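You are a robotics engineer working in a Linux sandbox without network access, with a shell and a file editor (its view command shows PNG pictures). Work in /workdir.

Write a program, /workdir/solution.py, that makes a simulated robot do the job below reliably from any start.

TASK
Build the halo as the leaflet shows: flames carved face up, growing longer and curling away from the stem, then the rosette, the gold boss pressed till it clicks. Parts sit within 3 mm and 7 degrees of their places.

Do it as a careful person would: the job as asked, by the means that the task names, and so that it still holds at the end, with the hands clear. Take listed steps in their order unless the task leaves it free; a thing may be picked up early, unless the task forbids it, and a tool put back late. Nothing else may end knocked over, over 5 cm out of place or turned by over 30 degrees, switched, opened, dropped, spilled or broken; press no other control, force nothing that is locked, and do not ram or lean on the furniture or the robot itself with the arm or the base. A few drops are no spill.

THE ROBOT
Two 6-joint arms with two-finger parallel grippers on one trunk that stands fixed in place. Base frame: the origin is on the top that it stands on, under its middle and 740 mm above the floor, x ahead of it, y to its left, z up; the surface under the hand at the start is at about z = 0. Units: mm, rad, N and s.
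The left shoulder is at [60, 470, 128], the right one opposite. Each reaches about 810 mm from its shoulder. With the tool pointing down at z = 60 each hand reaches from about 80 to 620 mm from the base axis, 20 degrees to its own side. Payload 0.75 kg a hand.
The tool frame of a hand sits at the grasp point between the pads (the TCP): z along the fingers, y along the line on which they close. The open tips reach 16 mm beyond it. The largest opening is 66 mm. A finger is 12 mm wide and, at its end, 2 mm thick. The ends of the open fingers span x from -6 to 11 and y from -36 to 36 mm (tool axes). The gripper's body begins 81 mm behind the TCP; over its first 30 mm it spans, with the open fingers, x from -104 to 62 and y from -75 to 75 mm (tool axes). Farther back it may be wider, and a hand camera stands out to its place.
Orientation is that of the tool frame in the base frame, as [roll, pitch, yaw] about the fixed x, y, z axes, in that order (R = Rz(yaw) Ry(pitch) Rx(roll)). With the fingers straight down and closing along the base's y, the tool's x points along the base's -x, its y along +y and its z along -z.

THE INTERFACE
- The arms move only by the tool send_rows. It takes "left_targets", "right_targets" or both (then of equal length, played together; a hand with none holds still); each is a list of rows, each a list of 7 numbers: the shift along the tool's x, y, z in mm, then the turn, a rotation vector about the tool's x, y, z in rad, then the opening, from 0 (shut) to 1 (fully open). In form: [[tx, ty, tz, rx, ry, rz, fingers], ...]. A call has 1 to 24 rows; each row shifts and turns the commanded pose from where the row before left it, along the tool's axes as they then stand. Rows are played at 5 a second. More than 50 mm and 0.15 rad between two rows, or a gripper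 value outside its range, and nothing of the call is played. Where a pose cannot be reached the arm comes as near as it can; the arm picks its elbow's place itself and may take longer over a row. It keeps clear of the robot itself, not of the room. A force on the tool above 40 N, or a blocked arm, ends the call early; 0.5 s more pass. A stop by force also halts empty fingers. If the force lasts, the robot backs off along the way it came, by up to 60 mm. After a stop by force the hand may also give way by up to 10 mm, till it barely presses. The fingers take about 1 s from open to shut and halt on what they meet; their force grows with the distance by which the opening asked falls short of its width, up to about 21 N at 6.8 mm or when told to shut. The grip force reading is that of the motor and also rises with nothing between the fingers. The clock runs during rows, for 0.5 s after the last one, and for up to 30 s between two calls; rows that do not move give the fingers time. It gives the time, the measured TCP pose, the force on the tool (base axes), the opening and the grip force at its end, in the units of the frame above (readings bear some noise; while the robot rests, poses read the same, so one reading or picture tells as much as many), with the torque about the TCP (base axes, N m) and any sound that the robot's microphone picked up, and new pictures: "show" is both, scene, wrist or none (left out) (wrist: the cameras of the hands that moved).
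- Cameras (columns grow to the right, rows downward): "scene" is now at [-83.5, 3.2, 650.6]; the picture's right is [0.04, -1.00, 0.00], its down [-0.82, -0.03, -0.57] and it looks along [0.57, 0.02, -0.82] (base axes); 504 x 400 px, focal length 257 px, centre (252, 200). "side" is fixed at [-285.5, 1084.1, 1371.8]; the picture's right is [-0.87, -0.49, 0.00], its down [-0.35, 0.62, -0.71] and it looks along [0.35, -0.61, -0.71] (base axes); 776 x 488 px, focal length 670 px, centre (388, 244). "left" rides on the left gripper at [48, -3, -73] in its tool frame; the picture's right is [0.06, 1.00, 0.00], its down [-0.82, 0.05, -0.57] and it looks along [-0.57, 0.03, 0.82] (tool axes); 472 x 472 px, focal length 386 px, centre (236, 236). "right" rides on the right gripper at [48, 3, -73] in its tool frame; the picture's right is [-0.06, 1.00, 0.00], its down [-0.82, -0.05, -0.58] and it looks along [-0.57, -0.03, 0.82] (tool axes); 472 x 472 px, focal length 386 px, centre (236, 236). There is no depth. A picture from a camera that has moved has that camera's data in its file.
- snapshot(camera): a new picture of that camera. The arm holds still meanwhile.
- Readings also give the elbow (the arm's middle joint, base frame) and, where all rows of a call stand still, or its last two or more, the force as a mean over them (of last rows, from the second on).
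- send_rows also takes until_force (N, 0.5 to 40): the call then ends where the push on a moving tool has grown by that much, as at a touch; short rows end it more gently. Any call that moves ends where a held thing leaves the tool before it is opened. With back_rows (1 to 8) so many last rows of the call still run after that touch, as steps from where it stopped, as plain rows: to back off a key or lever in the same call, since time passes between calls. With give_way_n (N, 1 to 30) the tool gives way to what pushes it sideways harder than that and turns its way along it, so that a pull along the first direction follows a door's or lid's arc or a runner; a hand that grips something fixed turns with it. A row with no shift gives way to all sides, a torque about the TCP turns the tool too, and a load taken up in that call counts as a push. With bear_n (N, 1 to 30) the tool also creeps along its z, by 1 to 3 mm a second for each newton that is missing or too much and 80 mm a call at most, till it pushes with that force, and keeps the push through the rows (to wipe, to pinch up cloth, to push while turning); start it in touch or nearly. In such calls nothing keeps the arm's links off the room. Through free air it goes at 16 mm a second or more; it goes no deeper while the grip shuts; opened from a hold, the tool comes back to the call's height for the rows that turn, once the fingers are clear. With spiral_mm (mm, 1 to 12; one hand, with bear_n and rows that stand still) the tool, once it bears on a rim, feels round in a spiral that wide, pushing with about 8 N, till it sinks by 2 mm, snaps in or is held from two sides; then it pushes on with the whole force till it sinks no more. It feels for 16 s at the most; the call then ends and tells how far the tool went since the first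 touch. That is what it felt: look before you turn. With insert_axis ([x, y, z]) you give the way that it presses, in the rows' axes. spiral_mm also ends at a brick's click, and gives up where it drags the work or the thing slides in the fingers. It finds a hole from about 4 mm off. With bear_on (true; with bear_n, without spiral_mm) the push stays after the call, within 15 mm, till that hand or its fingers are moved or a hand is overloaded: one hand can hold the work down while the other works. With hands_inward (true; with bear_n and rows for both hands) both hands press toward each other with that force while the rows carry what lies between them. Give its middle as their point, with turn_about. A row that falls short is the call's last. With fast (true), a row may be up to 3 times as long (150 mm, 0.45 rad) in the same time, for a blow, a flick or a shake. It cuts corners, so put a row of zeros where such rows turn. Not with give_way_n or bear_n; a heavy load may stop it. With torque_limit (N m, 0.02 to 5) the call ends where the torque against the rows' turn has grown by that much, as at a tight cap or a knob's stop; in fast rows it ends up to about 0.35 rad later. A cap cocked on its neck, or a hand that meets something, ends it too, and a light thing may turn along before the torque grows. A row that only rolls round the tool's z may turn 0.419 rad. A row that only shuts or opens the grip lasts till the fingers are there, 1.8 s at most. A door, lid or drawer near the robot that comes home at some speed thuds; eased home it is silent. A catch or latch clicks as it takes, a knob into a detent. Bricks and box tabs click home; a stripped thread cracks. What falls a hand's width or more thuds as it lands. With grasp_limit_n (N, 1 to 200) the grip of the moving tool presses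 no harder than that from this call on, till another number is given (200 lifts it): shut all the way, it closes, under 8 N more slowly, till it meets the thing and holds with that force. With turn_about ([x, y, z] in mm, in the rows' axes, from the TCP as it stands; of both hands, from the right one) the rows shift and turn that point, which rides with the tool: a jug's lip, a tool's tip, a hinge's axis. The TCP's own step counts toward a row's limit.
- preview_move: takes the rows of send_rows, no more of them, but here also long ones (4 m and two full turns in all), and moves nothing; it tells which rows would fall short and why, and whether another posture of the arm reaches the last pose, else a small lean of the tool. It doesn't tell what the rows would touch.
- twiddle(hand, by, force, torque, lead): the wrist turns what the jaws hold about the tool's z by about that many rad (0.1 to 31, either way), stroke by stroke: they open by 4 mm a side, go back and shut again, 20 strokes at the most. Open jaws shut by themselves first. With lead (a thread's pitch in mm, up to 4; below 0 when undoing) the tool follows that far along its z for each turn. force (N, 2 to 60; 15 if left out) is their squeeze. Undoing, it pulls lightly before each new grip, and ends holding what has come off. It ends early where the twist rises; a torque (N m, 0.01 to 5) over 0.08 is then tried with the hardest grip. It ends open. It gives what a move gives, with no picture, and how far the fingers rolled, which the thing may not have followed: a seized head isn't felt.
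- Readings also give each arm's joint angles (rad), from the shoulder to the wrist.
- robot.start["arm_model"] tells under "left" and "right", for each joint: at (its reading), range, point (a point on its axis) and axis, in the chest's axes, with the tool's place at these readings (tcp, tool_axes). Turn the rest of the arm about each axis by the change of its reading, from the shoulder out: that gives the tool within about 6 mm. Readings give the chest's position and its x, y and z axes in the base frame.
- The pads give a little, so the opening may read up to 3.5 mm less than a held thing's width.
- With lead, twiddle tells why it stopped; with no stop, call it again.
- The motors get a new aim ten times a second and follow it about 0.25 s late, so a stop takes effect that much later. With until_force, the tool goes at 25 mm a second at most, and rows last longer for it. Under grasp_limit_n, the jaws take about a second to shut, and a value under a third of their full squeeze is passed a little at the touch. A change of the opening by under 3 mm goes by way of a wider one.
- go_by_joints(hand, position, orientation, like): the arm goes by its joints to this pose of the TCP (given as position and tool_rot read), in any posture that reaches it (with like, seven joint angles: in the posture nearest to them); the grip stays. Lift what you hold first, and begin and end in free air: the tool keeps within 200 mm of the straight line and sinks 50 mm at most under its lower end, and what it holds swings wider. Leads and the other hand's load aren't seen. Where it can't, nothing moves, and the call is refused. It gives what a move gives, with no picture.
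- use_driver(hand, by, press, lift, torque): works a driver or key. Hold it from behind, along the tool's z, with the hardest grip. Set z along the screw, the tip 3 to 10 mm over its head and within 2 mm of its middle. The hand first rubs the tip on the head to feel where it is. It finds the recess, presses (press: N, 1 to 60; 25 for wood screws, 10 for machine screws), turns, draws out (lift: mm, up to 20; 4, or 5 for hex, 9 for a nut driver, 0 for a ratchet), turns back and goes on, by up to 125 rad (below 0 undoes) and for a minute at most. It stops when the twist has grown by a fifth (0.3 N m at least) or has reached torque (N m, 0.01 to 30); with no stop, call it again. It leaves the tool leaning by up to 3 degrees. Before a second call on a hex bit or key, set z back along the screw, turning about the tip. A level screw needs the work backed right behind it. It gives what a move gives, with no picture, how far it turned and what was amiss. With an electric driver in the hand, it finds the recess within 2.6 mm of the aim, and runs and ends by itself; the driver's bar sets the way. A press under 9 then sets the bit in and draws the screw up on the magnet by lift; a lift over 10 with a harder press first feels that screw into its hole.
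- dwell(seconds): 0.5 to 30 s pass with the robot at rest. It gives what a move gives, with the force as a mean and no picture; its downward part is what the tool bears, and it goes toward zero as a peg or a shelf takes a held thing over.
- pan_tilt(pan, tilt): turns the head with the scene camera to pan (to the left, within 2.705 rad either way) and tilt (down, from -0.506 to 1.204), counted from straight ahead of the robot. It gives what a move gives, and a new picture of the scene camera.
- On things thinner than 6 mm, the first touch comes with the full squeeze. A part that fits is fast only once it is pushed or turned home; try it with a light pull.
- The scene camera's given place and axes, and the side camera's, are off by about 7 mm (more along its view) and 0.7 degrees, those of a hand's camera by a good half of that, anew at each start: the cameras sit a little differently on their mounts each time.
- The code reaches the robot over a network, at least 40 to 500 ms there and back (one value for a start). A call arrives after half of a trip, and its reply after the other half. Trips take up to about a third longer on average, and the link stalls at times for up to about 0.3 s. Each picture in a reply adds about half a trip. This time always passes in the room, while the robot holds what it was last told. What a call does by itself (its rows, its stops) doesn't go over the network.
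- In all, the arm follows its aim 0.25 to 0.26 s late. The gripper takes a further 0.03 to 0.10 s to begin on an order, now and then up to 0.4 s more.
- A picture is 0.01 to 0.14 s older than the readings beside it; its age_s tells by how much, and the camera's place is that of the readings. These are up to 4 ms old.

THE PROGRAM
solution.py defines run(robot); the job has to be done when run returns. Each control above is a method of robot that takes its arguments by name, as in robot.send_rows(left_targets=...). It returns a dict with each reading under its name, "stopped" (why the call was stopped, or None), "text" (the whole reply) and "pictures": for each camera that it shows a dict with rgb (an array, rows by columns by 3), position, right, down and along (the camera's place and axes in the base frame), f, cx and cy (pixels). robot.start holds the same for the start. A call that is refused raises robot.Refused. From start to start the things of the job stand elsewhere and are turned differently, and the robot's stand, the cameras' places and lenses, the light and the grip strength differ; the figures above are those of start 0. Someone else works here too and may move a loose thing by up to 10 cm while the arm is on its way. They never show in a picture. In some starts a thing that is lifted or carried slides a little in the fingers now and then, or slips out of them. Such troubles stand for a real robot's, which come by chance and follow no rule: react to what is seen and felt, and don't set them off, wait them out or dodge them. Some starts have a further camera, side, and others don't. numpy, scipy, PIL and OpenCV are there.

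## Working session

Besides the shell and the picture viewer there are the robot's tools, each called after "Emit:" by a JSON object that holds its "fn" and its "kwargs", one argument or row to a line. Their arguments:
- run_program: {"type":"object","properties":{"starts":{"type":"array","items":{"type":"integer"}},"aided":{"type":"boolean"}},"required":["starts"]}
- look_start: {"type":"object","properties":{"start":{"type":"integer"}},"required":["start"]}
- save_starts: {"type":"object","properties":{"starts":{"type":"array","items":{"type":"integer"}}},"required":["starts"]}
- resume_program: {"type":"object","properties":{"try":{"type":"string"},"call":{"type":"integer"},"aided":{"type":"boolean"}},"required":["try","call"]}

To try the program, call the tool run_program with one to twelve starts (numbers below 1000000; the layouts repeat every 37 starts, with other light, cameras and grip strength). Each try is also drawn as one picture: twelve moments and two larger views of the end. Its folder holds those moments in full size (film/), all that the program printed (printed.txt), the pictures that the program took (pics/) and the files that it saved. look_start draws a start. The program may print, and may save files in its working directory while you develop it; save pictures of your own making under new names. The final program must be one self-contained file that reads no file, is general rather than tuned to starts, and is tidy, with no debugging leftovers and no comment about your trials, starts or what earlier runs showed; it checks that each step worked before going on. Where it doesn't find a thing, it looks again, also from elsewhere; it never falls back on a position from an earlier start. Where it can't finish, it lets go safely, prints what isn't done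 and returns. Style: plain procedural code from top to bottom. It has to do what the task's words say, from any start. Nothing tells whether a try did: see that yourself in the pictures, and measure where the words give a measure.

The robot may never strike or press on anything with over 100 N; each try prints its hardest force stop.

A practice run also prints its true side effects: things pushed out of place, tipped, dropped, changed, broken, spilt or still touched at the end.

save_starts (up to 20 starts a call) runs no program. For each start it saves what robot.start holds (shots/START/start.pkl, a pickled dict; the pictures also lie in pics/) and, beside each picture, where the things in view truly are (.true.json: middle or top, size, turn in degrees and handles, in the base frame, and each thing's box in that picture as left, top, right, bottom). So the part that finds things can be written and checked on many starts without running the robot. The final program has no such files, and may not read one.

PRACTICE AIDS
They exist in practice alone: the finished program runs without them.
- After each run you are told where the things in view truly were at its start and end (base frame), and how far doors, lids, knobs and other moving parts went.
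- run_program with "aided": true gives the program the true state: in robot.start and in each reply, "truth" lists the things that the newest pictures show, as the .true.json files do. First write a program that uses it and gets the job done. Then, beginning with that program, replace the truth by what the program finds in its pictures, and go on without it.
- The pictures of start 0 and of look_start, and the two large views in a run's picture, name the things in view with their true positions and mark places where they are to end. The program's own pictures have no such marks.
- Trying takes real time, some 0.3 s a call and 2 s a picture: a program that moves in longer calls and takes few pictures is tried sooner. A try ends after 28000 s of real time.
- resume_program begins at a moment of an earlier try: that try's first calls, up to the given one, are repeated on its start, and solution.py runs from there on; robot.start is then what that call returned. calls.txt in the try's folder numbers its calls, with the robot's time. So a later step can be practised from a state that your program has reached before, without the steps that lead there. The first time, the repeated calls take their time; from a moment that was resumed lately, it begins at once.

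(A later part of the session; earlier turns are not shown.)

```bash
cd /workdir && python3 -c "
import cv2,numpy as np
d='runs/053_start331/pics/'
fs=['331_right','335_right','344_left','349_left','350_left','351_left','362_left','369_left','382_right']
T=[cv2.imread(d+f+'.png') for f in fs]
for t,f in zip(T,fs): cv2.putText(t,f,(2,14),0,.5,(255,255,255),1)
cv2.imwrite('/tmp/m.png',np.vstack([np.hstack(T[i:i+3]) for i in range(0,9,3)]))
"; cat p/d_find.py
```

```text
# ---------------------------------------------------------------- finding the parts

STAIN = 0.12    # the warmth that a stain adds to the table
CALIBRATION_SPREAD = np.r_[0.03, 0.02, 0.02, 0.06, 0.03, 0.03, 3, 3, 4, 0.007, 0.007, 0.007]
DISC_VIEWS = ((260, 0, 0.3), (200, 1, -0.15), (200, 2.4, 0.3), (180, -0.7, 0.2), (200, -2.4, 0))


def middle(name):
    return apply(ROOM['at'][name], PART[name]['centre'])


def loose():
    """The parts that are known to lie loose on the table."""
    return [name for name in ROOM['at'] if name != DISC and name not in ROOM['fitted']]


def perched(name):
    """Whether a part lies on top of others, or leans on them."""
    return ROOM['at'][name][2, 3] != 0


def in_place(name, pose, within=4):
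    """Whether a part at this pose is in or just above its place on the disc."""
    return name in ORDER and norm(gap(pose, place_of(name, ROOM['at'][DISC]))[:2]) < within


def forms_of(names):
    """All the ways in which these parts may lie."""
    return [form for form, part in PART.items() if part['real'] in names]


def missing(names):
    """Those of these parts whose place is not known."""
    return [name for name in names if not any(PART[form]['real'] == name for form in ROOM['at'])]


def nearest_hands(point):
    return sorted(SIDE, key=lambda hand: norm((SHOULDER[hand] - point)[:2]))


def look_at(hand, point, away, yaw=0., tilt=0.3):
    """A picture of a point by the hand's camera, from as near to this viewpoint as the arm gets; or None."""
    sighted = ARM[hand]['mount'][:3, 3] + away * np.array([-0.47, 0, 0.88])
    for share in (1, 0.75, 0.5, 0):
        for lean in (0, 0.2, -0.2, 0.4, -0.4, 0.6):
            axes = rz(azimuth(hand, point)) @ ry(-lean) @ rz(yaw * share) @ DOWN @ ry(tilt)
            pose = frame(point) @ axes @ frame(-sighted)
            if (pose @ TIP)[2, 3] > TRAVEL_HEIGHT and reaches(hand, pose, 4):
                if ARM[hand]['hold'] is None:
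                    ARM[hand]['grip'] = FULL_OPENING
                travel(hand, pose, look=True, still=3)
                return hand_view(hand)
    return None


def head_view():
    for hand in SIDE:
        if not ARM[hand]['parked']:
            park(hand)
    reply = ROOM['robot'].pan_tilt(pan=0., tilt=1.1)
    picture = reply['pictures']['scene']
    dbg_truth(reply) #dbg
    dbg_other('head') #dbg
    view = view_of(picture, ROOM['head error'] @ camera_pose(picture))
    map_table(view)
    return view


def calibrate():
    """Finds the joint offsets and camera mounts of both arms that explain all their sightings of the disc."""
    first = {'left': 0, 'right': 12}

    def misfit(x):
        terms = [x[:24] / np.tile(CALIBRATION_SPREAD, 2)]
        for hand, q, seen, weight, spot in ROOM['sightings']:
            c, disc = x[first[hand]:][:12], flat(*x[24 + 3 * spot:][:3])
            error = weight @ twist(inv(forward(hand, q + c[:6]) @ mount(hand, c) @ seen) @ disc)
            terms.append(error / (1 + error @ error / 16) ** 0.25)
        return np.concatenate(terms)

    start = np.concatenate([ARM['left']['calibration'], ARM['right']['calibration'], *ROOM['spots']])
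    scale = np.r_[CALIBRATION_SPREAD, CALIBRATION_SPREAD, [3, 3, 0.03] * len(ROOM['spots'])]
    x = least_squares(misfit, start, x_scale=scale, max_nfev=12).x
    for hand in SIDE:
        ARM[hand]['calibration'] = x[first[hand]:][:12]
    ROOM['spots'] = list(x[24:].reshape(-1, 3))
    ROOM['at'][DISC] = flat(*ROOM['spots'][-1])
    dbg_note('   cal', misfit(x)[24:].std().round(2), x[:24] / np.tile([.01745] * 6 + [1] * 3 + [.01745] * 3, 2), x[-3:] * [1, 1, 57.3]) #dbg


def calibrate_head(view, patches):
    """Corrects the head camera's pose, so that the patches it sees fall on the parts that the hands have measured."""
    pairs = [(blob['place'], middle(name)) for blob in patches for name in loose()
             if norm(blob['place'] - middle(name)) < 30 and 0.75 < blob['area'] / PART[name]['area'] < 2.4]
    if len(pairs) < 6:
        return
    seen, measured = np.moveaxis(pairs, 1, 0)
    pixels, spread = pixel_of(view, seen), np.repeat([8, 0.012], 3)

    def misfit(x):
        pose = view['pose'] @ frame(x[:3], turn(x[3:]))
        return np.r_[x / spread, (project(view['lens'], apply(inv(pose), measured)) - pixels).ravel()]

    x = least_squares(misfit, np.zeros(6), x_scale=spread, loss='soft_l1').x
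    ROOM['head error'] = view['pose'] @ frame(x[:3], turn(x[3:])) @ inv(view['pose']) @ ROOM['head error']
    dbg_note('   head cal', len(pairs), show6(x), misfit(np.zeros(6))[6:].std().round(2), misfit(x)[6:].std().round(2), 'wall', ROOM['right wall'], ROOM['back wall'], [int(np.interp(y, *ROOM['foot'])) for y in range(-300, 400, 50)]) #dbg


def measure_halo(hand, viewpoint=DISC_VIEWS[0], reach=60, turns=1):
    """Looks at the halo, as far as it is built, from a viewpoint. Gives the fit with the arm's angles, or None.

    The slots look alike all round, so it may be tried in so many turns, a slot apart, to see where the stem is.
    """
    view = look_at(hand, middle(DISC), *viewpoint)
    if view is None:
        return None
    model, spread = halo_model([name for name in ROOM['fitted'] if name in FLAMES]), (30, 30, 30, 0.1, 0.1, 0.1)
    rough = slide(view, model, ROOM['at'][DISC], reach, np.arange(-0.3, 0.31, 0.05), (0.93, 1, 1.07))
    found = fit(view, model, rough, spread, (14, 10, 6, 4, 3, 2, 2))
    turned = [fit(view, model, found['pose'] @ rz(k * np.pi / 5), spread, (4, 3, 2, 2)) for k in range(1, turns)]
    dbg_note('   turns', found['count'], [int(result['count']) for result in turned]) #dbg
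    found = max([found] + [result for result in turned if result['count'] > found['count'] + 20],
                key=lambda result: result['count'])
    dbg_note('   disc', found['count'], round(found['share'], 2), show6(twist(inv(ROOM['at'][DISC]) @ found['pose']))) #dbg
    return dict(found, q=view['q']) if good(found) and found['count'] >= 120 else None


def study_disc(viewpoints):
    """Looks at the bare disc from these viewpoints with both hands, and calibrates the arms on it.

    Gives the number of sightings. They count only if the head camera sees the disc in one place before and after.
    """
    disc, sure, spot = ROOM['at'][DISC], 0, len(ROOM['spots'])
    before, calibrations = spot_halo(head_view(), disc), {hand: ARM[hand]['calibration'] for hand in SIDE}
    ROOM['spots'].append(np.r_[disc[:2, 3], heading(disc)])
    for hand in nearest_hands(disc[:3, 3]):
        for viewpoint in viewpoints:
            earlier = sum(sighting[0] == hand for sighting in ROOM['sightings'])
            found = measure_halo(hand, viewpoint, 60 if earlier else 110)
            if found is None or (sure > 1 and earlier > 2 and norm(gap(found['pose'], ROOM['at'][DISC])[:2]) > 20):
                continue
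            covariance = 4 * inv(found['information']) + np.diag(np.repeat([0.25, 0.0015], 3) ** 2)
            weight = np.linalg.cholesky(inv(covariance)).T
            ROOM['sightings'].append((hand, found['q'], found['seen'], weight, spot))
            calibrate()
            sure += 1
    drift = gap(spot_halo(head_view(), disc), before)
    say('drift', show6(drift)) #dbg
    if norm(drift[:3]) < 7 and abs(drift[5]) < 0.08:
        return sure
    ROOM['at'][DISC], ROOM['spots'] = disc, ROOM['spots'][:spot]
    ROOM['sightings'] = [sighting for sighting in ROOM['sightings'] if sighting[-1] < spot]
    for hand in SIDE:
        ARM[hand]['calibration'] = calibrations[hand]
    return 0


def move_halo(disc):
    ROOM['at'].update({name: place_of(name, disc) for name in [DISC] + ROOM['fitted']})


def pinpoint_halo():
    """Measures the halo's pose with a hand's camera, from near where it is thought to be."""
    for viewpoint in DISC_VIEWS[:2]:
        for hand in nearest_hands(middle(DISC)):
            found = measure_halo(hand, viewpoint, turns=10)
            if found is not None:
                move_halo(level(found['pose']))
                return True
    return False


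def spot_halo(view, disc):
    """The halo's rough pose in the head camera's picture, or None. disc is where it was last, if that is known."""
    if disc is None:
        matches = [match for threshold in (0.17, 0.13, 0.22) for blob in blobs(view, threshold)
                   for match in likeness(view, blob, [DISC]) if match[0] > 0.65]
        return max(matches, key=lambda match: match[0])[2] if matches else None
    model, near = halo_model(ROOM['fitted']), (10, (-0.1, -0.05, 0, 0.05, 0.1))
    for searches in ([near], [(55, np.arange(-3.1, 3.1, 0.1)), near]):
        rough = disc
        for reach, angles in searches:
            rough = slide(view, model, rough, reach, angles)
            place = on_table(view, pixel_of(view, rough[:3, 3]), 0)
            rough = flat(place[0], place[1], heading(rough))
        if norm(gap(rough, disc)[:3]) < 12:
            break
    return rough


def find_disc():
    """Finds the bare disc with the head camera, and calibrates the arms and the head camera on it."""
    for _ in range(4):
        rough = spot_halo(head_view(), None)
        if rough is not None:
            ROOM['at'][DISC] = rough
            if study_disc(DISC_VIEWS) >= len(DISC_VIEWS):
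                ROOM['head error'] = frame(gap(ROOM['at'][DISC], rough)[:3]) @ ROOM['head error']
                return True
    return False


def forget(name):
    """Notes that a part no longer lies where it did."""
    ROOM['last'][PART[name]['real']] = ROOM['at'].pop(name)


def locate(name, pose):
    """Notes where a part lies, and in which way."""
    for form in forms_of([PART[name]['real']]):
        ROOM['at'].pop(form, None)
    ROOM['at'][name] = pose


def resting(pose):
    """A measured pose put flat on the table, unless the part clearly leans on something."""
    return level(pose) if slant(pose) < 0.1 and pose[2, 3] < 9 else pose


def explained(place):
    """Whether a patch seen at this place is a known part."""
    return any(norm((middle(name) - place)[:2]) < (45 if name == DISC else 17) for name in ROOM['at'])


def others_in(view, name, grown=13):
    """The pixels taken up by all known parts but this one."""
    mask = np.zeros_like(view['hidden'])
    for other, pose in ROOM['at'].items():
        if other != name and apply(inv(view['pose']), middle(other))[2] > 30:
            mask |= cover(view, PART[other], pose, grown)
    return mask


def background(view, name):
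    """The view tuned to a part, and the pixels against which its outline cannot be told."""
    return tuned(view, name), 0 if PART[name]['real'] in (ROSETTE, BOSS) else others_in(view, name)


def seating(view, name):
    """How much too high a part stands in its place; None unless the view shows it in its slot, or on the peg.

    A flame may hang in its slot with its tip down.
    """
    (view, hidden), place = background(view, name), place_of(name, ROOM['at'][DISC])
    spread, most_pitch = ((2, 2, 4, 0.06, 0.08, 0.06), 0.5) if name in FLAMES else ((1, 1, 4, 0.03, 0.03, 0.1), 0.15)
    found = max((fit(view, PART[name], place, spread, (16, 12, 8, 5, 3, 2, 2), hidden, lifted(place, height))
                 for height in (0, 7)), key=lambda result: result['count'])
    error = twist(inv(place) @ found['pose'])
    say('seated', name, found['count'], round(found['share'], 2), show6(error)) #dbg
    square = np.hypot(error[3] / 0.15, error[4] / most_pitch) < 1 and (abs(error[5]) < 0.1 or name == BOSS)
    entered = norm(error[:2]) < 4 and (error[2] < 14 or name not in FLAMES)
    return error[2] if good(found) and entered and square else None


def seek(view, name, place):
    """Searches a view for a lost part: in its slot, against other parts, or on top of the halo. Gives form and pose."""
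    (tuned_view, known), home = background(view, name), place_of(name, ROOM['at'][DISC])
    height = seating(view, name) if in_place(name, ROOM['last'][name], 60) else None
    if height is not None:
        return name, lifted(home, max(height, 0))
    found = make_out(tuned_view, forms_of([name]), known)
    for form in (name, name + ' face down'):
        if found is None and name in FLAMES and norm(place - middle(DISC)) < 200:
            pose = trace(view, form, middle(DISC), 130, np.arange(0, 2 * np.pi, np.pi / 40))
            found = None if pose is None else (form, pose)
    if found is None:
        ROOM['heaps'] += [blob['place'] for blob in blobs(tuned_view, 0.17, known) if blob['whole'] and beside(blob)
                          and 0.25 < blob['area'] / PART[name]['area'] < 3]
    return found


def inspect(place, away=260, yaw=0.):
    """Looks down on a place and notes every loose part that is in full view, and any that was lost there."""
    views = (look_at(hand, place, away, yaw) for hand in nearest_hands(place))
    view, told = next((view for view in views if view is not None), None), [DISC, *ROOM['fitted']]
    if view is None:
        return
    names = KIT + [form for form in forms_of(missing(ROOM['last'])) if form not in KIT]
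    for tuned_view in (view, tuned(view, None, STAIN), tuned(view, ROSETTE), tuned(view, BOSS)):
        for blob in blobs(tuned_view, 0.17):
            if blob['whole'] and not explained(blob['place']) and norm((blob['place'] - place)[:2]) < 220:
                name, pose = identify(tuned_view, blob, names) or (DISC, None)
                if PART[name]['real'] not in told:
                    locate(name, level(pose))
                    told.append(PART[name]['real'])
                    dbg_note('   found', name, show6(twist(pose)), apply(pose, PART[name]['centre']), dbg_tell(PART[name]['real'])) #dbg
    for lost in missing(ROOM['last']):
        name, pose = seek(view, lost, place) or (lost, None)
        if pose is not None:
            locate(name, resting(pose))
            say('made out', name, show6(twist(pose)), apply(pose, PART[name]['centre']), dbg_tell(lost)) #dbg


def survey(wanted):
    """Brings the places of the halo and the parts up to date. Sweeps the table if one of those wanted is missing."""
    view, ROOM['heaps'] = head_view(), []
    rough = spot_halo(view, ROOM['at'].get(DISC))
    if rough is None:
        return False
    error = gap(rough, ROOM['at'].get(DISC, shift(0, 0, 99)))
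    dbg_note('   head sees halo', show6(error)) #dbg
    if norm(error[:3]) > 12 or abs(error[5]) > 0.15:
        say('halo moved', show6(error)) #dbg
        move_halo(rough)
        pinpoint_halo()
    patches = blobs(view, 0.17, cover(view, halo_model(ROOM['fitted']), rough, 7))
    for blob in sorted(patches, key=lambda blob: blob['place'][1]):
        familiar = any(norm(blob['place'] - stray) < 15 for stray in ROOM['strays'])
        if not explained(blob['place']) and not familiar and blob['area'] < 7000:
            inspect(blob['place'], 190 if missing(ROOM['last']) else 260)
    known = others_in(view, None, 9)
    calibrate_head(view, patches)
    strays = [blob['place'] for blob in blobs(view, 0.17, known) if blob['area'] < 7000]
    ROOM['strays'] += strays
    likely = [ROOM['last'][name][:3, 3] for name in missing(ROOM['last'])] + [middle(DISC)]
    everywhere = [np.array([x, y, 7.]) for y in (-400, -240, -80, 80, 240, 400) for x in (150, 320, 490)]
    for places, names, viewpoint in ((likely, KIT, ()), (strays, wanted, (200, 1.2)), (everywhere, wanted, ())):
        for place in places:
            if missing(names):
                say('sweep', place, [(name,dbg_tell(name)) for name in missing(names)]) #dbg
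                inspect(place, *viewpoint)
    ROOM['clutter'] = ROOM['covered'][sample(others_in(view, None, 9), pixel_of(view, ROOM['covered']), 0) == 0, :2]
    return not missing(wanted)


def sight(hand, name):
    """Measures a loose part from close by, near where it is thought to lie. Gives its pose, or None."""
    view, part, pose = hand_view(hand), PART[name], ROOM['at'][name]
    if part['real'] in FLAMES and pose[2, 3] > 12 and slant(pose) < 0.01:
        return trace(view, name, middle(name), 25, heading(pose) + np.arange(-0.2, 0.21, 0.04))
    hidden = others_in(view, name) if pose[2, 3] < 5 else background(view, name)[1]
    tilt, yaw = 0.01 + 0.3 * slant(pose), 0.2 if part['turns'] <= 8 else 0.001
    for tuned_view in (tuned(view, name), tuned(view, None, STAIN), view):
        rough = slide(tuned_view, part, pose, 60, yaw * np.linspace(-0.75, 0.75, 7), hidden=hidden)
        found = fit(tuned_view, part, pose, (15, 15, 1.5 + 20 * slant(pose), tilt, tilt, yaw), (10, 8, 5, 3, 2, 2),
                    hidden, rough)
        dbg_note('   sight', name, found['count'], round(found['share'], 2), show6(twist(inv(pose) @ found['pose']))) #dbg
        if good(found) and faces(view, name, found['pose']):
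            return found['pose']
    return None
```

View /tmp/m.png

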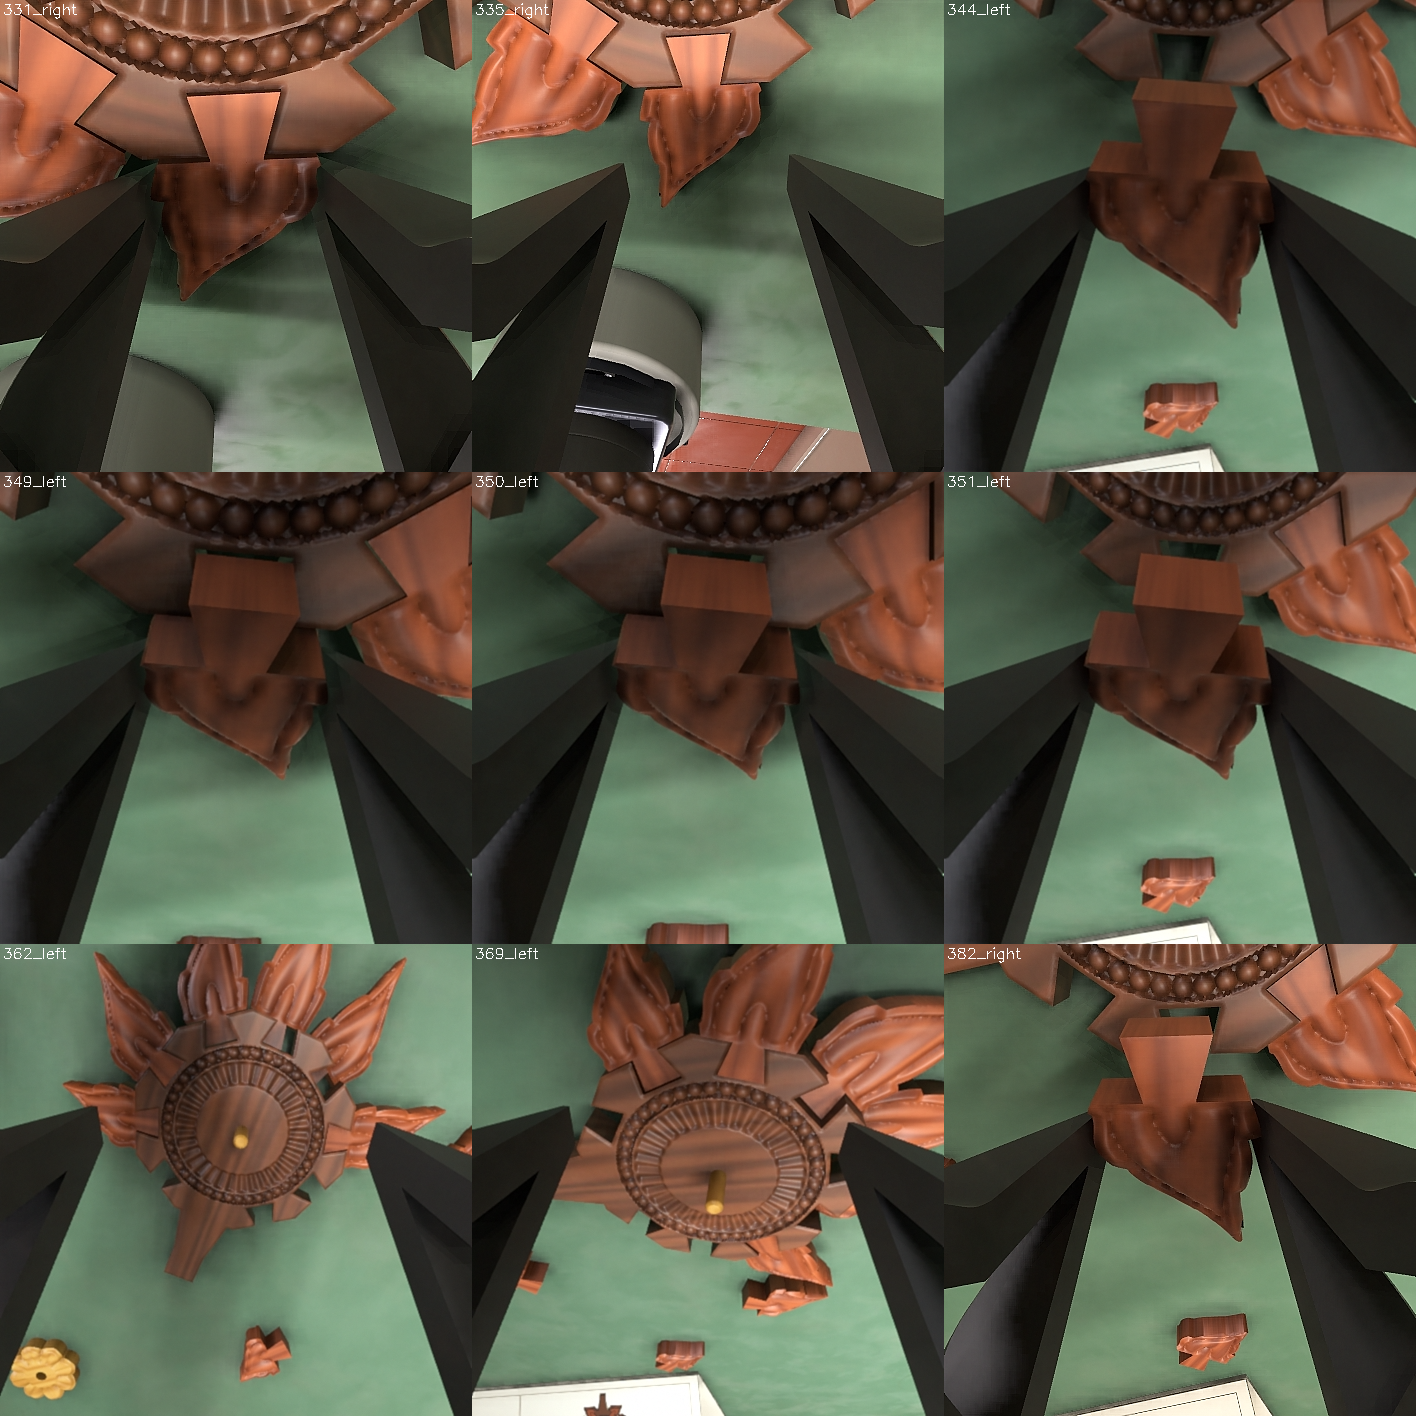

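```bash
cd /workdir && cat p/c_see.py | sed -n 1,260p; cat runs/053_start331/pics/349_left.json; cat runs/053_start331/pics/350_left.json; cat runs/053_start331/pics/351_left.json
```

```text
# ---------------------------------------------------------------- pictures

def tones(colours):
    """How red and how yellow colours are, whatever their brightness."""
    red, green, blue = np.moveaxis(colours, -1, 0)
    return (red - green) / (red + green + 12), (green - blue) / (green + blue + 12)


def warmth(view, colours):
    """How far colours are from the table's towards those of the part sought; any part's, if none is."""
    red, yellow = [tone - table for tone, table in zip(tones(colours), view['table'])]
    yellow = yellow + (colours[..., :2].min(-1) - 150).clip(0, 60) / 400    # strong light washes the yellow out
    if view['sought'] == ROSETTE:
        return 1.25 * yellow - np.maximum(red - 0.27, 0)
    if view['sought'] == BOSS:
        return yellow - 0.6 * np.maximum(red, 0)
    return np.maximum(red, yellow) - view['stain']


def tuned(view, name, stain=0):
    """The same view, with the colours of this part standing out, even from ground that is stained so much."""
    view = dict(view, sought=name and PART[name]['real'], stain=stain)
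    return dict(view, warmth=warmth(view, view['smooth']))


def view_of(picture, pose):
    image = picture['rgb'].astype(np.float32)
    smooth = cv2.GaussianBlur(image, (0, 0), 0.9)
    red, yellow = tones(smooth)
    greenest = red < min(np.percentile(red, 20), np.percentile(red, 2) + 0.04)
    view = dict(image=image, smooth=smooth, pose=pose, lens=(picture['f'], picture['cx'] - 0.5, picture['cy'] - 0.5),
                table=(np.median(red[greenest]), np.median(yellow[greenest])), hidden=np.zeros(red.shape, np.uint8))
    return tuned(view, None)


def hand_view(hand):
    """The picture that the hand's camera has of this moment, with what the fingers hide."""
    if hand not in ROOM['reply'].get('pictures', {}):
        send(hand, [], look=True)
    view = view_of(ROOM['reply']['pictures'][hand], tool(hand) @ mount(hand))
    inner = opening(hand) / 2
    fingers = [[np.array([[8.5 + 0.19 * s, side * inner, 16 - s], [8.5 + 0.19 * s, side * outer, 16 - s],
                          [-1.5 - 0.37 * s, side * outer, 16 - s], [-1.5 - 0.37 * s, side * inner, 16 - s]])
                for s, outer in ((0, inner + 2), (70, inner + 41))] for side in (1, -1)]
    view.update(hand=hand, q=ARM[hand]['q'], hidden=cover(view, dict(solids=fingers), tool(hand), 15))
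    return view


def project(lens, points):
    return points[..., :2] / np.maximum(points[..., 2:], 5) * lens[0] + lens[1:]


def pixel_of(view, points):
    return project(view['lens'], apply(inv(view['pose']), points))


def on_table(view, pixel, height=7):
    ray = view['pose'][:3, :3] @ np.r_[(np.asarray(pixel) - view['lens'][1:]) / view['lens'][0], 1]
    return view['pose'][:3, 3] + ray * (height - view['pose'][2, 3]) / min(ray[2], -0.01)


def paint(shape, lens, model, seen):
    """The silhouette of a model whose pose in the camera's frame is seen."""
    mask = np.zeros(shape, np.uint8)
    for solid in model['solids']:
        low, top = [np.round(project(lens, apply(seen, ring)).clip(-9000, 9000) * 16).astype(np.int32)
                    for ring in solid]
        cv2.fillPoly(mask, [low], 1, shift=4)
        cv2.fillPoly(mask, [top], 1, shift=4)
        for side in np.stack([low, np.roll(low, -1, 0), np.roll(top, -1, 0), top], 1):
            cv2.fillConvexPoly(mask, side, 1, shift=4)
    return mask


def cover(view, model, pose, grown=11):
    """The pixels that a model at a pose takes up, with a margin."""
    mask = paint(view['warmth'].shape, view['lens'], model, inv(view['pose']) @ pose)
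    return cv2.dilate(mask, np.ones((grown, grown)))


def sample(mask, pixels, outside):
    columns, rows = np.round(pixels).astype(int).T
    inside = (columns >= 0) & (rows >= 0) & (columns < mask.shape[1]) & (rows < mask.shape[0])
    return np.where(inside, mask[rows.clip(0, mask.shape[0] - 1), columns.clip(0, mask.shape[1] - 1)], outside)


def contour(view, model, seen, hidden):
    """The model's points that lie on its visible outline, with their pixels and outward normals."""
    f, cx, cy = view['lens']
    points = apply(seen, model['points'])
    pixels = project(view['lens'], points)
    along = project(view['lens'], points + 0.1 * model['ways'] @ seen[:3, :3].T) - pixels
    length = norm(along, axis=1)
    normals = np.c_[along[:, 1], -along[:, 0]] / (length[:, None] + 1e-12)
    mask = paint(np.multiply(hidden.shape, 2), (2 * f, 2 * cx + 0.5, 2 * cy + 0.5), model, seen)
    ahead, behind = [sample(mask, 2 * (pixels + side * normals) + 0.5, 1) for side in (1, -1)]
    normals[ahead > behind] *= -1
    keep = ((ahead != behind) & (sample(mask, 2 * (pixels + 3 * normals) + 0.5, 1) == 0)
            & (sample(mask, 2 * (pixels - 2.5 * normals) + 0.5, 0) == 1) & (length * points[:, 2] > 0.03 * f)
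            & (points[:, 2] > 5) & (sample(hidden, pixels, 1) == 0)
            & (pixels > 4).all(1) & (pixels < np.array(hidden.shape[::-1]) - 5).all(1))
    return model['points'][keep], pixels[keep], normals[keep]


def find_edges(view, pixels, normals, reach):
    """For each pixel, how far along its normal the part gives way to the table, and how sure that is."""
    steps = np.arange(-reach - 3, reach + 3.01, 0.5)
    lines = pixels[:, None] + steps[None, :, None] * normals[:, None]
    across = np.c_[-normals[:, 1], normals[:, 0]][:, None]
    profile = np.mean([cv2.remap(view['image'], (lines + k * across).astype(np.float32), None, cv2.INTER_LINEAR,
                                 borderMode=cv2.BORDER_REPLICATE) for k in (-1, 0, 1)], 0)
    n = len(steps) - 12
    inner, outer = [sum(profile[:, k:k + n] for k in ks) / 3 for ks in ((0, 1, 2), (10, 11, 12))]
    warm_in, warm_out = warmth(view, inner), warmth(view, outer)
    score = (norm(profile[:, 7:n + 7] - profile[:, 5:n + 5], axis=2) * np.exp(-0.8 * (steps[6:n + 6] / reach) ** 2)
             * (warm_in > 0.14) * (warm_in - warm_out > 0.09) * np.interp(warm_out, (0.08, 0.16, 0.25), (1, 0.2, 0)))
    rows, best = np.arange(len(pixels)), score.argmax(1)
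    inner, outer = inner[rows, best], outer[rows, best]
    blend = np.einsum('nkc,nc->nk', profile[rows[:, None], best[:, None] + np.arange(13)], outer - inner)
    rise = np.diff(blend, axis=1).clip(0)[:, 2:10] ** 2
    fraction = rise @ (np.arange(8) - 3.5) / 2 / (rise.sum(1) + 1e-9)
    glare = 0.34 * (outer - inner).sum(1) / ((outer + inner).sum(1) + 1e-6) - 0.05
    return steps[best + 6] + fraction + glare, (score[rows, best] > 0) * (norm(outer - inner, axis=1) / 30).clip(0, 1)


def fit(view, model, pose, spread, searches, hidden=0, start=None, about=(0, 0, 0)):
    """Fits a model's outline to the picture. spread tells how far it may be from the pose, about a point of its own.

    searches tells for each round how many pixels off an edge is sought.
    Gives the pose, the information on it, and the number and the share of outline points that agree.
    """
    expected, prior = inv(view['pose']) @ pose, np.diag(1 / np.array(spread, float) ** 2)
    there, back = frame(about), inv(frame(about))
    seen = expected if start is None else inv(view['pose']) @ start
    for reach in searches:
        points, pixels, normals = contour(view, model, seen, view['hidden'] | hidden)
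        if len(points) < 12:
            return dict(pose=pose, count=0, share=0)
        offsets, sure = find_edges(view, pixels, normals, reach)
        edges = pixels + offsets[:, None] * normals
        for k in range(4):
            p = apply(seen, points)
            misses = ((edges - project(view['lens'], p)) * normals).sum(1)
            slope = np.c_[normals, -(normals * p[:, :2]).sum(1) / p[:, 2]] * view['lens'][0] / p[:, 2:] @ seen[:3, :3]
            slope = np.c_[slope, np.cross(points - about, slope)]
            weights = 4 * sure / (1 + (misses / (max(reach / 4, 0.4) / (1 + k / 2) + 0.15)) ** 2) ** 2
            information = slope.T @ (slope * weights[:, None])
            pull = slope.T @ (weights * misses) - prior @ twist(back @ inv(expected) @ seen @ there)
            change = np.linalg.solve(information + prior, pull)
            seen = seen @ there @ frame(change[:3], turn(change[3:])) @ back
    agree = (sure > 0) & (abs(misses) < max(1, 0.45 * view['lens'][0] / p[:, 2].mean()))
    dbg_fit(view, edges - misses[:, None] * normals, agree) #dbg
    return dict(pose=view['pose'] @ seen, seen=seen, information=information, count=agree.sum(), share=agree.mean())


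def good(found, share=0.65):
    return found['count'] >= 20 and found['share'] >= share


def slide(view, model, pose, reach, angles, scales=(1,), hidden=0):
    """Slides a model's silhouette over the picture, by up to reach pixels, and gives the pose that suits best."""
    signs = ((view['warmth'] - 0.15) / 0.05).clip(-1, 1).astype(np.float32)
    signs[cv2.dilate(view['hidden'] | hidden, np.ones((9, 9))) > 0] = 0
    signs = cv2.copyMakeBorder(signs, reach, reach, reach, reach, cv2.BORDER_CONSTANT, value=0)
    seen, centre, band, trials = inv(view['pose']) @ pose, model['centre'], np.ones((15, 15)), []
    for angle in angles:
        for scale in scales:
            trial = frame(apply(seen, centre) * (scale - 1)) @ seen @ frame(centre) @ rz(angle) @ frame(-centre)
            mask = paint(view['warmth'].shape, view['lens'], model, trial)
            pattern = (mask - cv2.erode(mask, band)).astype(np.float32) - (cv2.dilate(mask, band) - mask)
            _, score, _, place = cv2.minMaxLoc(cv2.matchTemplate(signs, pattern, cv2.TM_CCORR))
            moved = (np.array(place) - reach) / view['lens'][0] * apply(trial, centre)[2]
            trials.append((score / (abs(pattern).sum() + 1), view['pose'] @ shift(*moved, 0) @ trial))
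    return max(trials, key=lambda trial: trial[0])[1]


def relief(view, name, pose):
    """How strongly the top of a flat part is shaded, per mm: a carved face much more so than a plain back."""
    part = PART[name]
    top = max(part['solids'][0], key=lambda ring: ring[0, 2])
    scale = view['lens'][0] / apply(inv(view['pose']) @ pose, part['centre'])[2]
    inside = cover(view, dict(solids=[(top, top)]), pose, 1) > view['hidden']
    inside = cv2.distanceTransform(inside.astype(np.uint8), cv2.DIST_L2, 3) > 2 * scale + 1
    shade = cv2.GaussianBlur(np.log(view['image'].sum(2) + 40), (0, 0), 0.6 * scale)
    return scale * np.median(np.hypot(*np.gradient(shade))[inside]) if inside.sum() > 50 else 0.02


def hollow(view, pose):
    """Whether the middle of the boss's top has shadows much darker than the ring around it, as its hole has."""
    hole, inner, outer = [cover(view, dict(solids=[(circle(radius, 16.4),) * 2]), pose, 1)
                          for radius in (5.2, 6.8, 9.6)]
    if not (hole.any() and (outer > inner).any()):
        return False
    brightness = view['image'].sum(2)
    return np.percentile(brightness[hole > 0], 8) < 0.52 * np.percentile(brightness[outer > inner], 30)


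def faces(view, name, pose):
    """Whether a part that fits the picture at this pose has the top that it should have, lying as it does."""
    lies = PART[name]['lies']
    if lies not in ('face up', 'face down') or name == DISC:
        return True
    dbg_note('   faces', name, hollow(view, pose) if PART[name]['real'] == BOSS else round(relief(view, name, pose), 3)) #dbg
    if PART[name]['real'] == BOSS:
        return hollow(view, pose) == (lies == 'face down')
    return relief(view, name, pose) > 0.018 if lies == 'face up' else relief(view, name, pose) < 0.025


def blobs(view, threshold, known=0):
    """The patches of wood or gold: mask, place on the table, area in square mm, and whether each is seen whole."""
    mask = cv2.morphologyEx((view['warmth'] > threshold).astype(np.uint8), cv2.MORPH_CLOSE, np.ones((3, 3)))
    _, labels, stats, centres = cv2.connectedComponentsWithStats((mask > known).astype(np.uint8))
    cut = view['hidden'] > 0
    cut[[0, -1]] = cut[:, [0, -1]] = True
    found = []
    for k in np.flatnonzero(stats[1:, 4] >= 12) + 1:
        place, right, below = [on_table(view, centres[k] + step) for step in ((0, 0), (1, 0), (0, 1))]
        area = stats[k, 4] * norm(np.cross(right - place, below - place))
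        if (180 < area < 24000 and 0 < place[0] < np.interp(place[1], *ROOM['foot']) + 10
                and ROOM['right wall'] < place[1] < 520 and off_shoulders(place) > 95):
            patch = labels == k
            if view['sought'] == BOSS:      # highlights leave gaps in the gold
                hull = cv2.convexHull(np.argwhere(patch)[:, ::-1].astype(np.int32))
                patch = cv2.fillConvexPoly(patch.astype(np.uint8), hull, 1) > 0
                area *= patch.sum() / stats[k, 4]
            found.append(dict(mask=patch, box=stats[k, :4], place=place, area=area, whole=cut[patch].mean() < 0.004))
    return found


def over(view, blob, name):
    """The place of a part's centre, if a blob shows that part."""
    return on_table(view, pixel_of(view, blob['place']), PART[name]['centre'][2])


def likeness(view, blob, names):
    """For each of these parts, how well its silhouette can overlap a blob, and at what pose; the best first."""
    f, cx, cy = view['lens']
    x, y, width, height = blob['box']
    side = int(1.5 * max(width, height)) + 2
    left, top, zoom = x + (width - side) / 2, y + (height - side) / 2, 96 / side
    crop = zoom * np.array([[1, 0, -left], [0, 1, -top]])
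    target = cv2.warpAffine(blob['mask'].astype(np.float32), crop, (96, 96)) > 0.5
    lens, results = (f * zoom, (cx - left) * zoom, (cy - top) * zoom), []
    for name in names:
        part, place, trials = PART[name], over(view, blob, name), []
        if 0.75 < blob['area'] / part['area'] < 2.4:
            for angle in np.arange(0, 2 * np.pi / part['turns'] - 0.01, np.pi / 24):
                pose = frame(place) @ rz(angle) @ frame(-part['centre'])
                mask = paint(target.shape, lens, part, inv(view['pose']) @ pose) > 0
                trials.append(((mask & target).sum() / (mask | target).sum(), name, pose))
            results.append(max(trials, key=lambda trial: trial[0]))
    return sorted(results, key=lambda result: -result[0])


def overlap_of(view, name, pose, blob, known=0):
    mask = cover(view, PART[name], pose, 1) > known
    return (mask & blob['mask']).sum() / (mask | blob['mask']).sum()


def identify(view, blob, names):
{"position": [232.6, -14.8, 97.5], "right": [0.2101, 0.9771, -0.0322], "down": [0.7912, -0.1506, 0.5926], "along": [0.5743, -0.15, -0.8048], "f": 386.5, "cx": 236.0, "cy": 236.0, "age_s": 0.032}{"position": [231.6, -13.3, 107.3], "right": [0.2094, 0.9776, -0.0219], "down": [0.7949, -0.1571, 0.586], "along": [0.5694, -0.1402, -0.81], "f": 386.5, "cx": 236.0, "cy": 236.0, "age_s": 0.041}{"position": [234.3, -16.1, 149.2], "right": [0.255, 0.967, -0.004], "down": [0.7906, -0.2061, 0.5767], "along": [0.5568, -0.1503, -0.817], "f": 386.5, "cx": 236.0, "cy": 236.0, "age_s": 0.053}
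```

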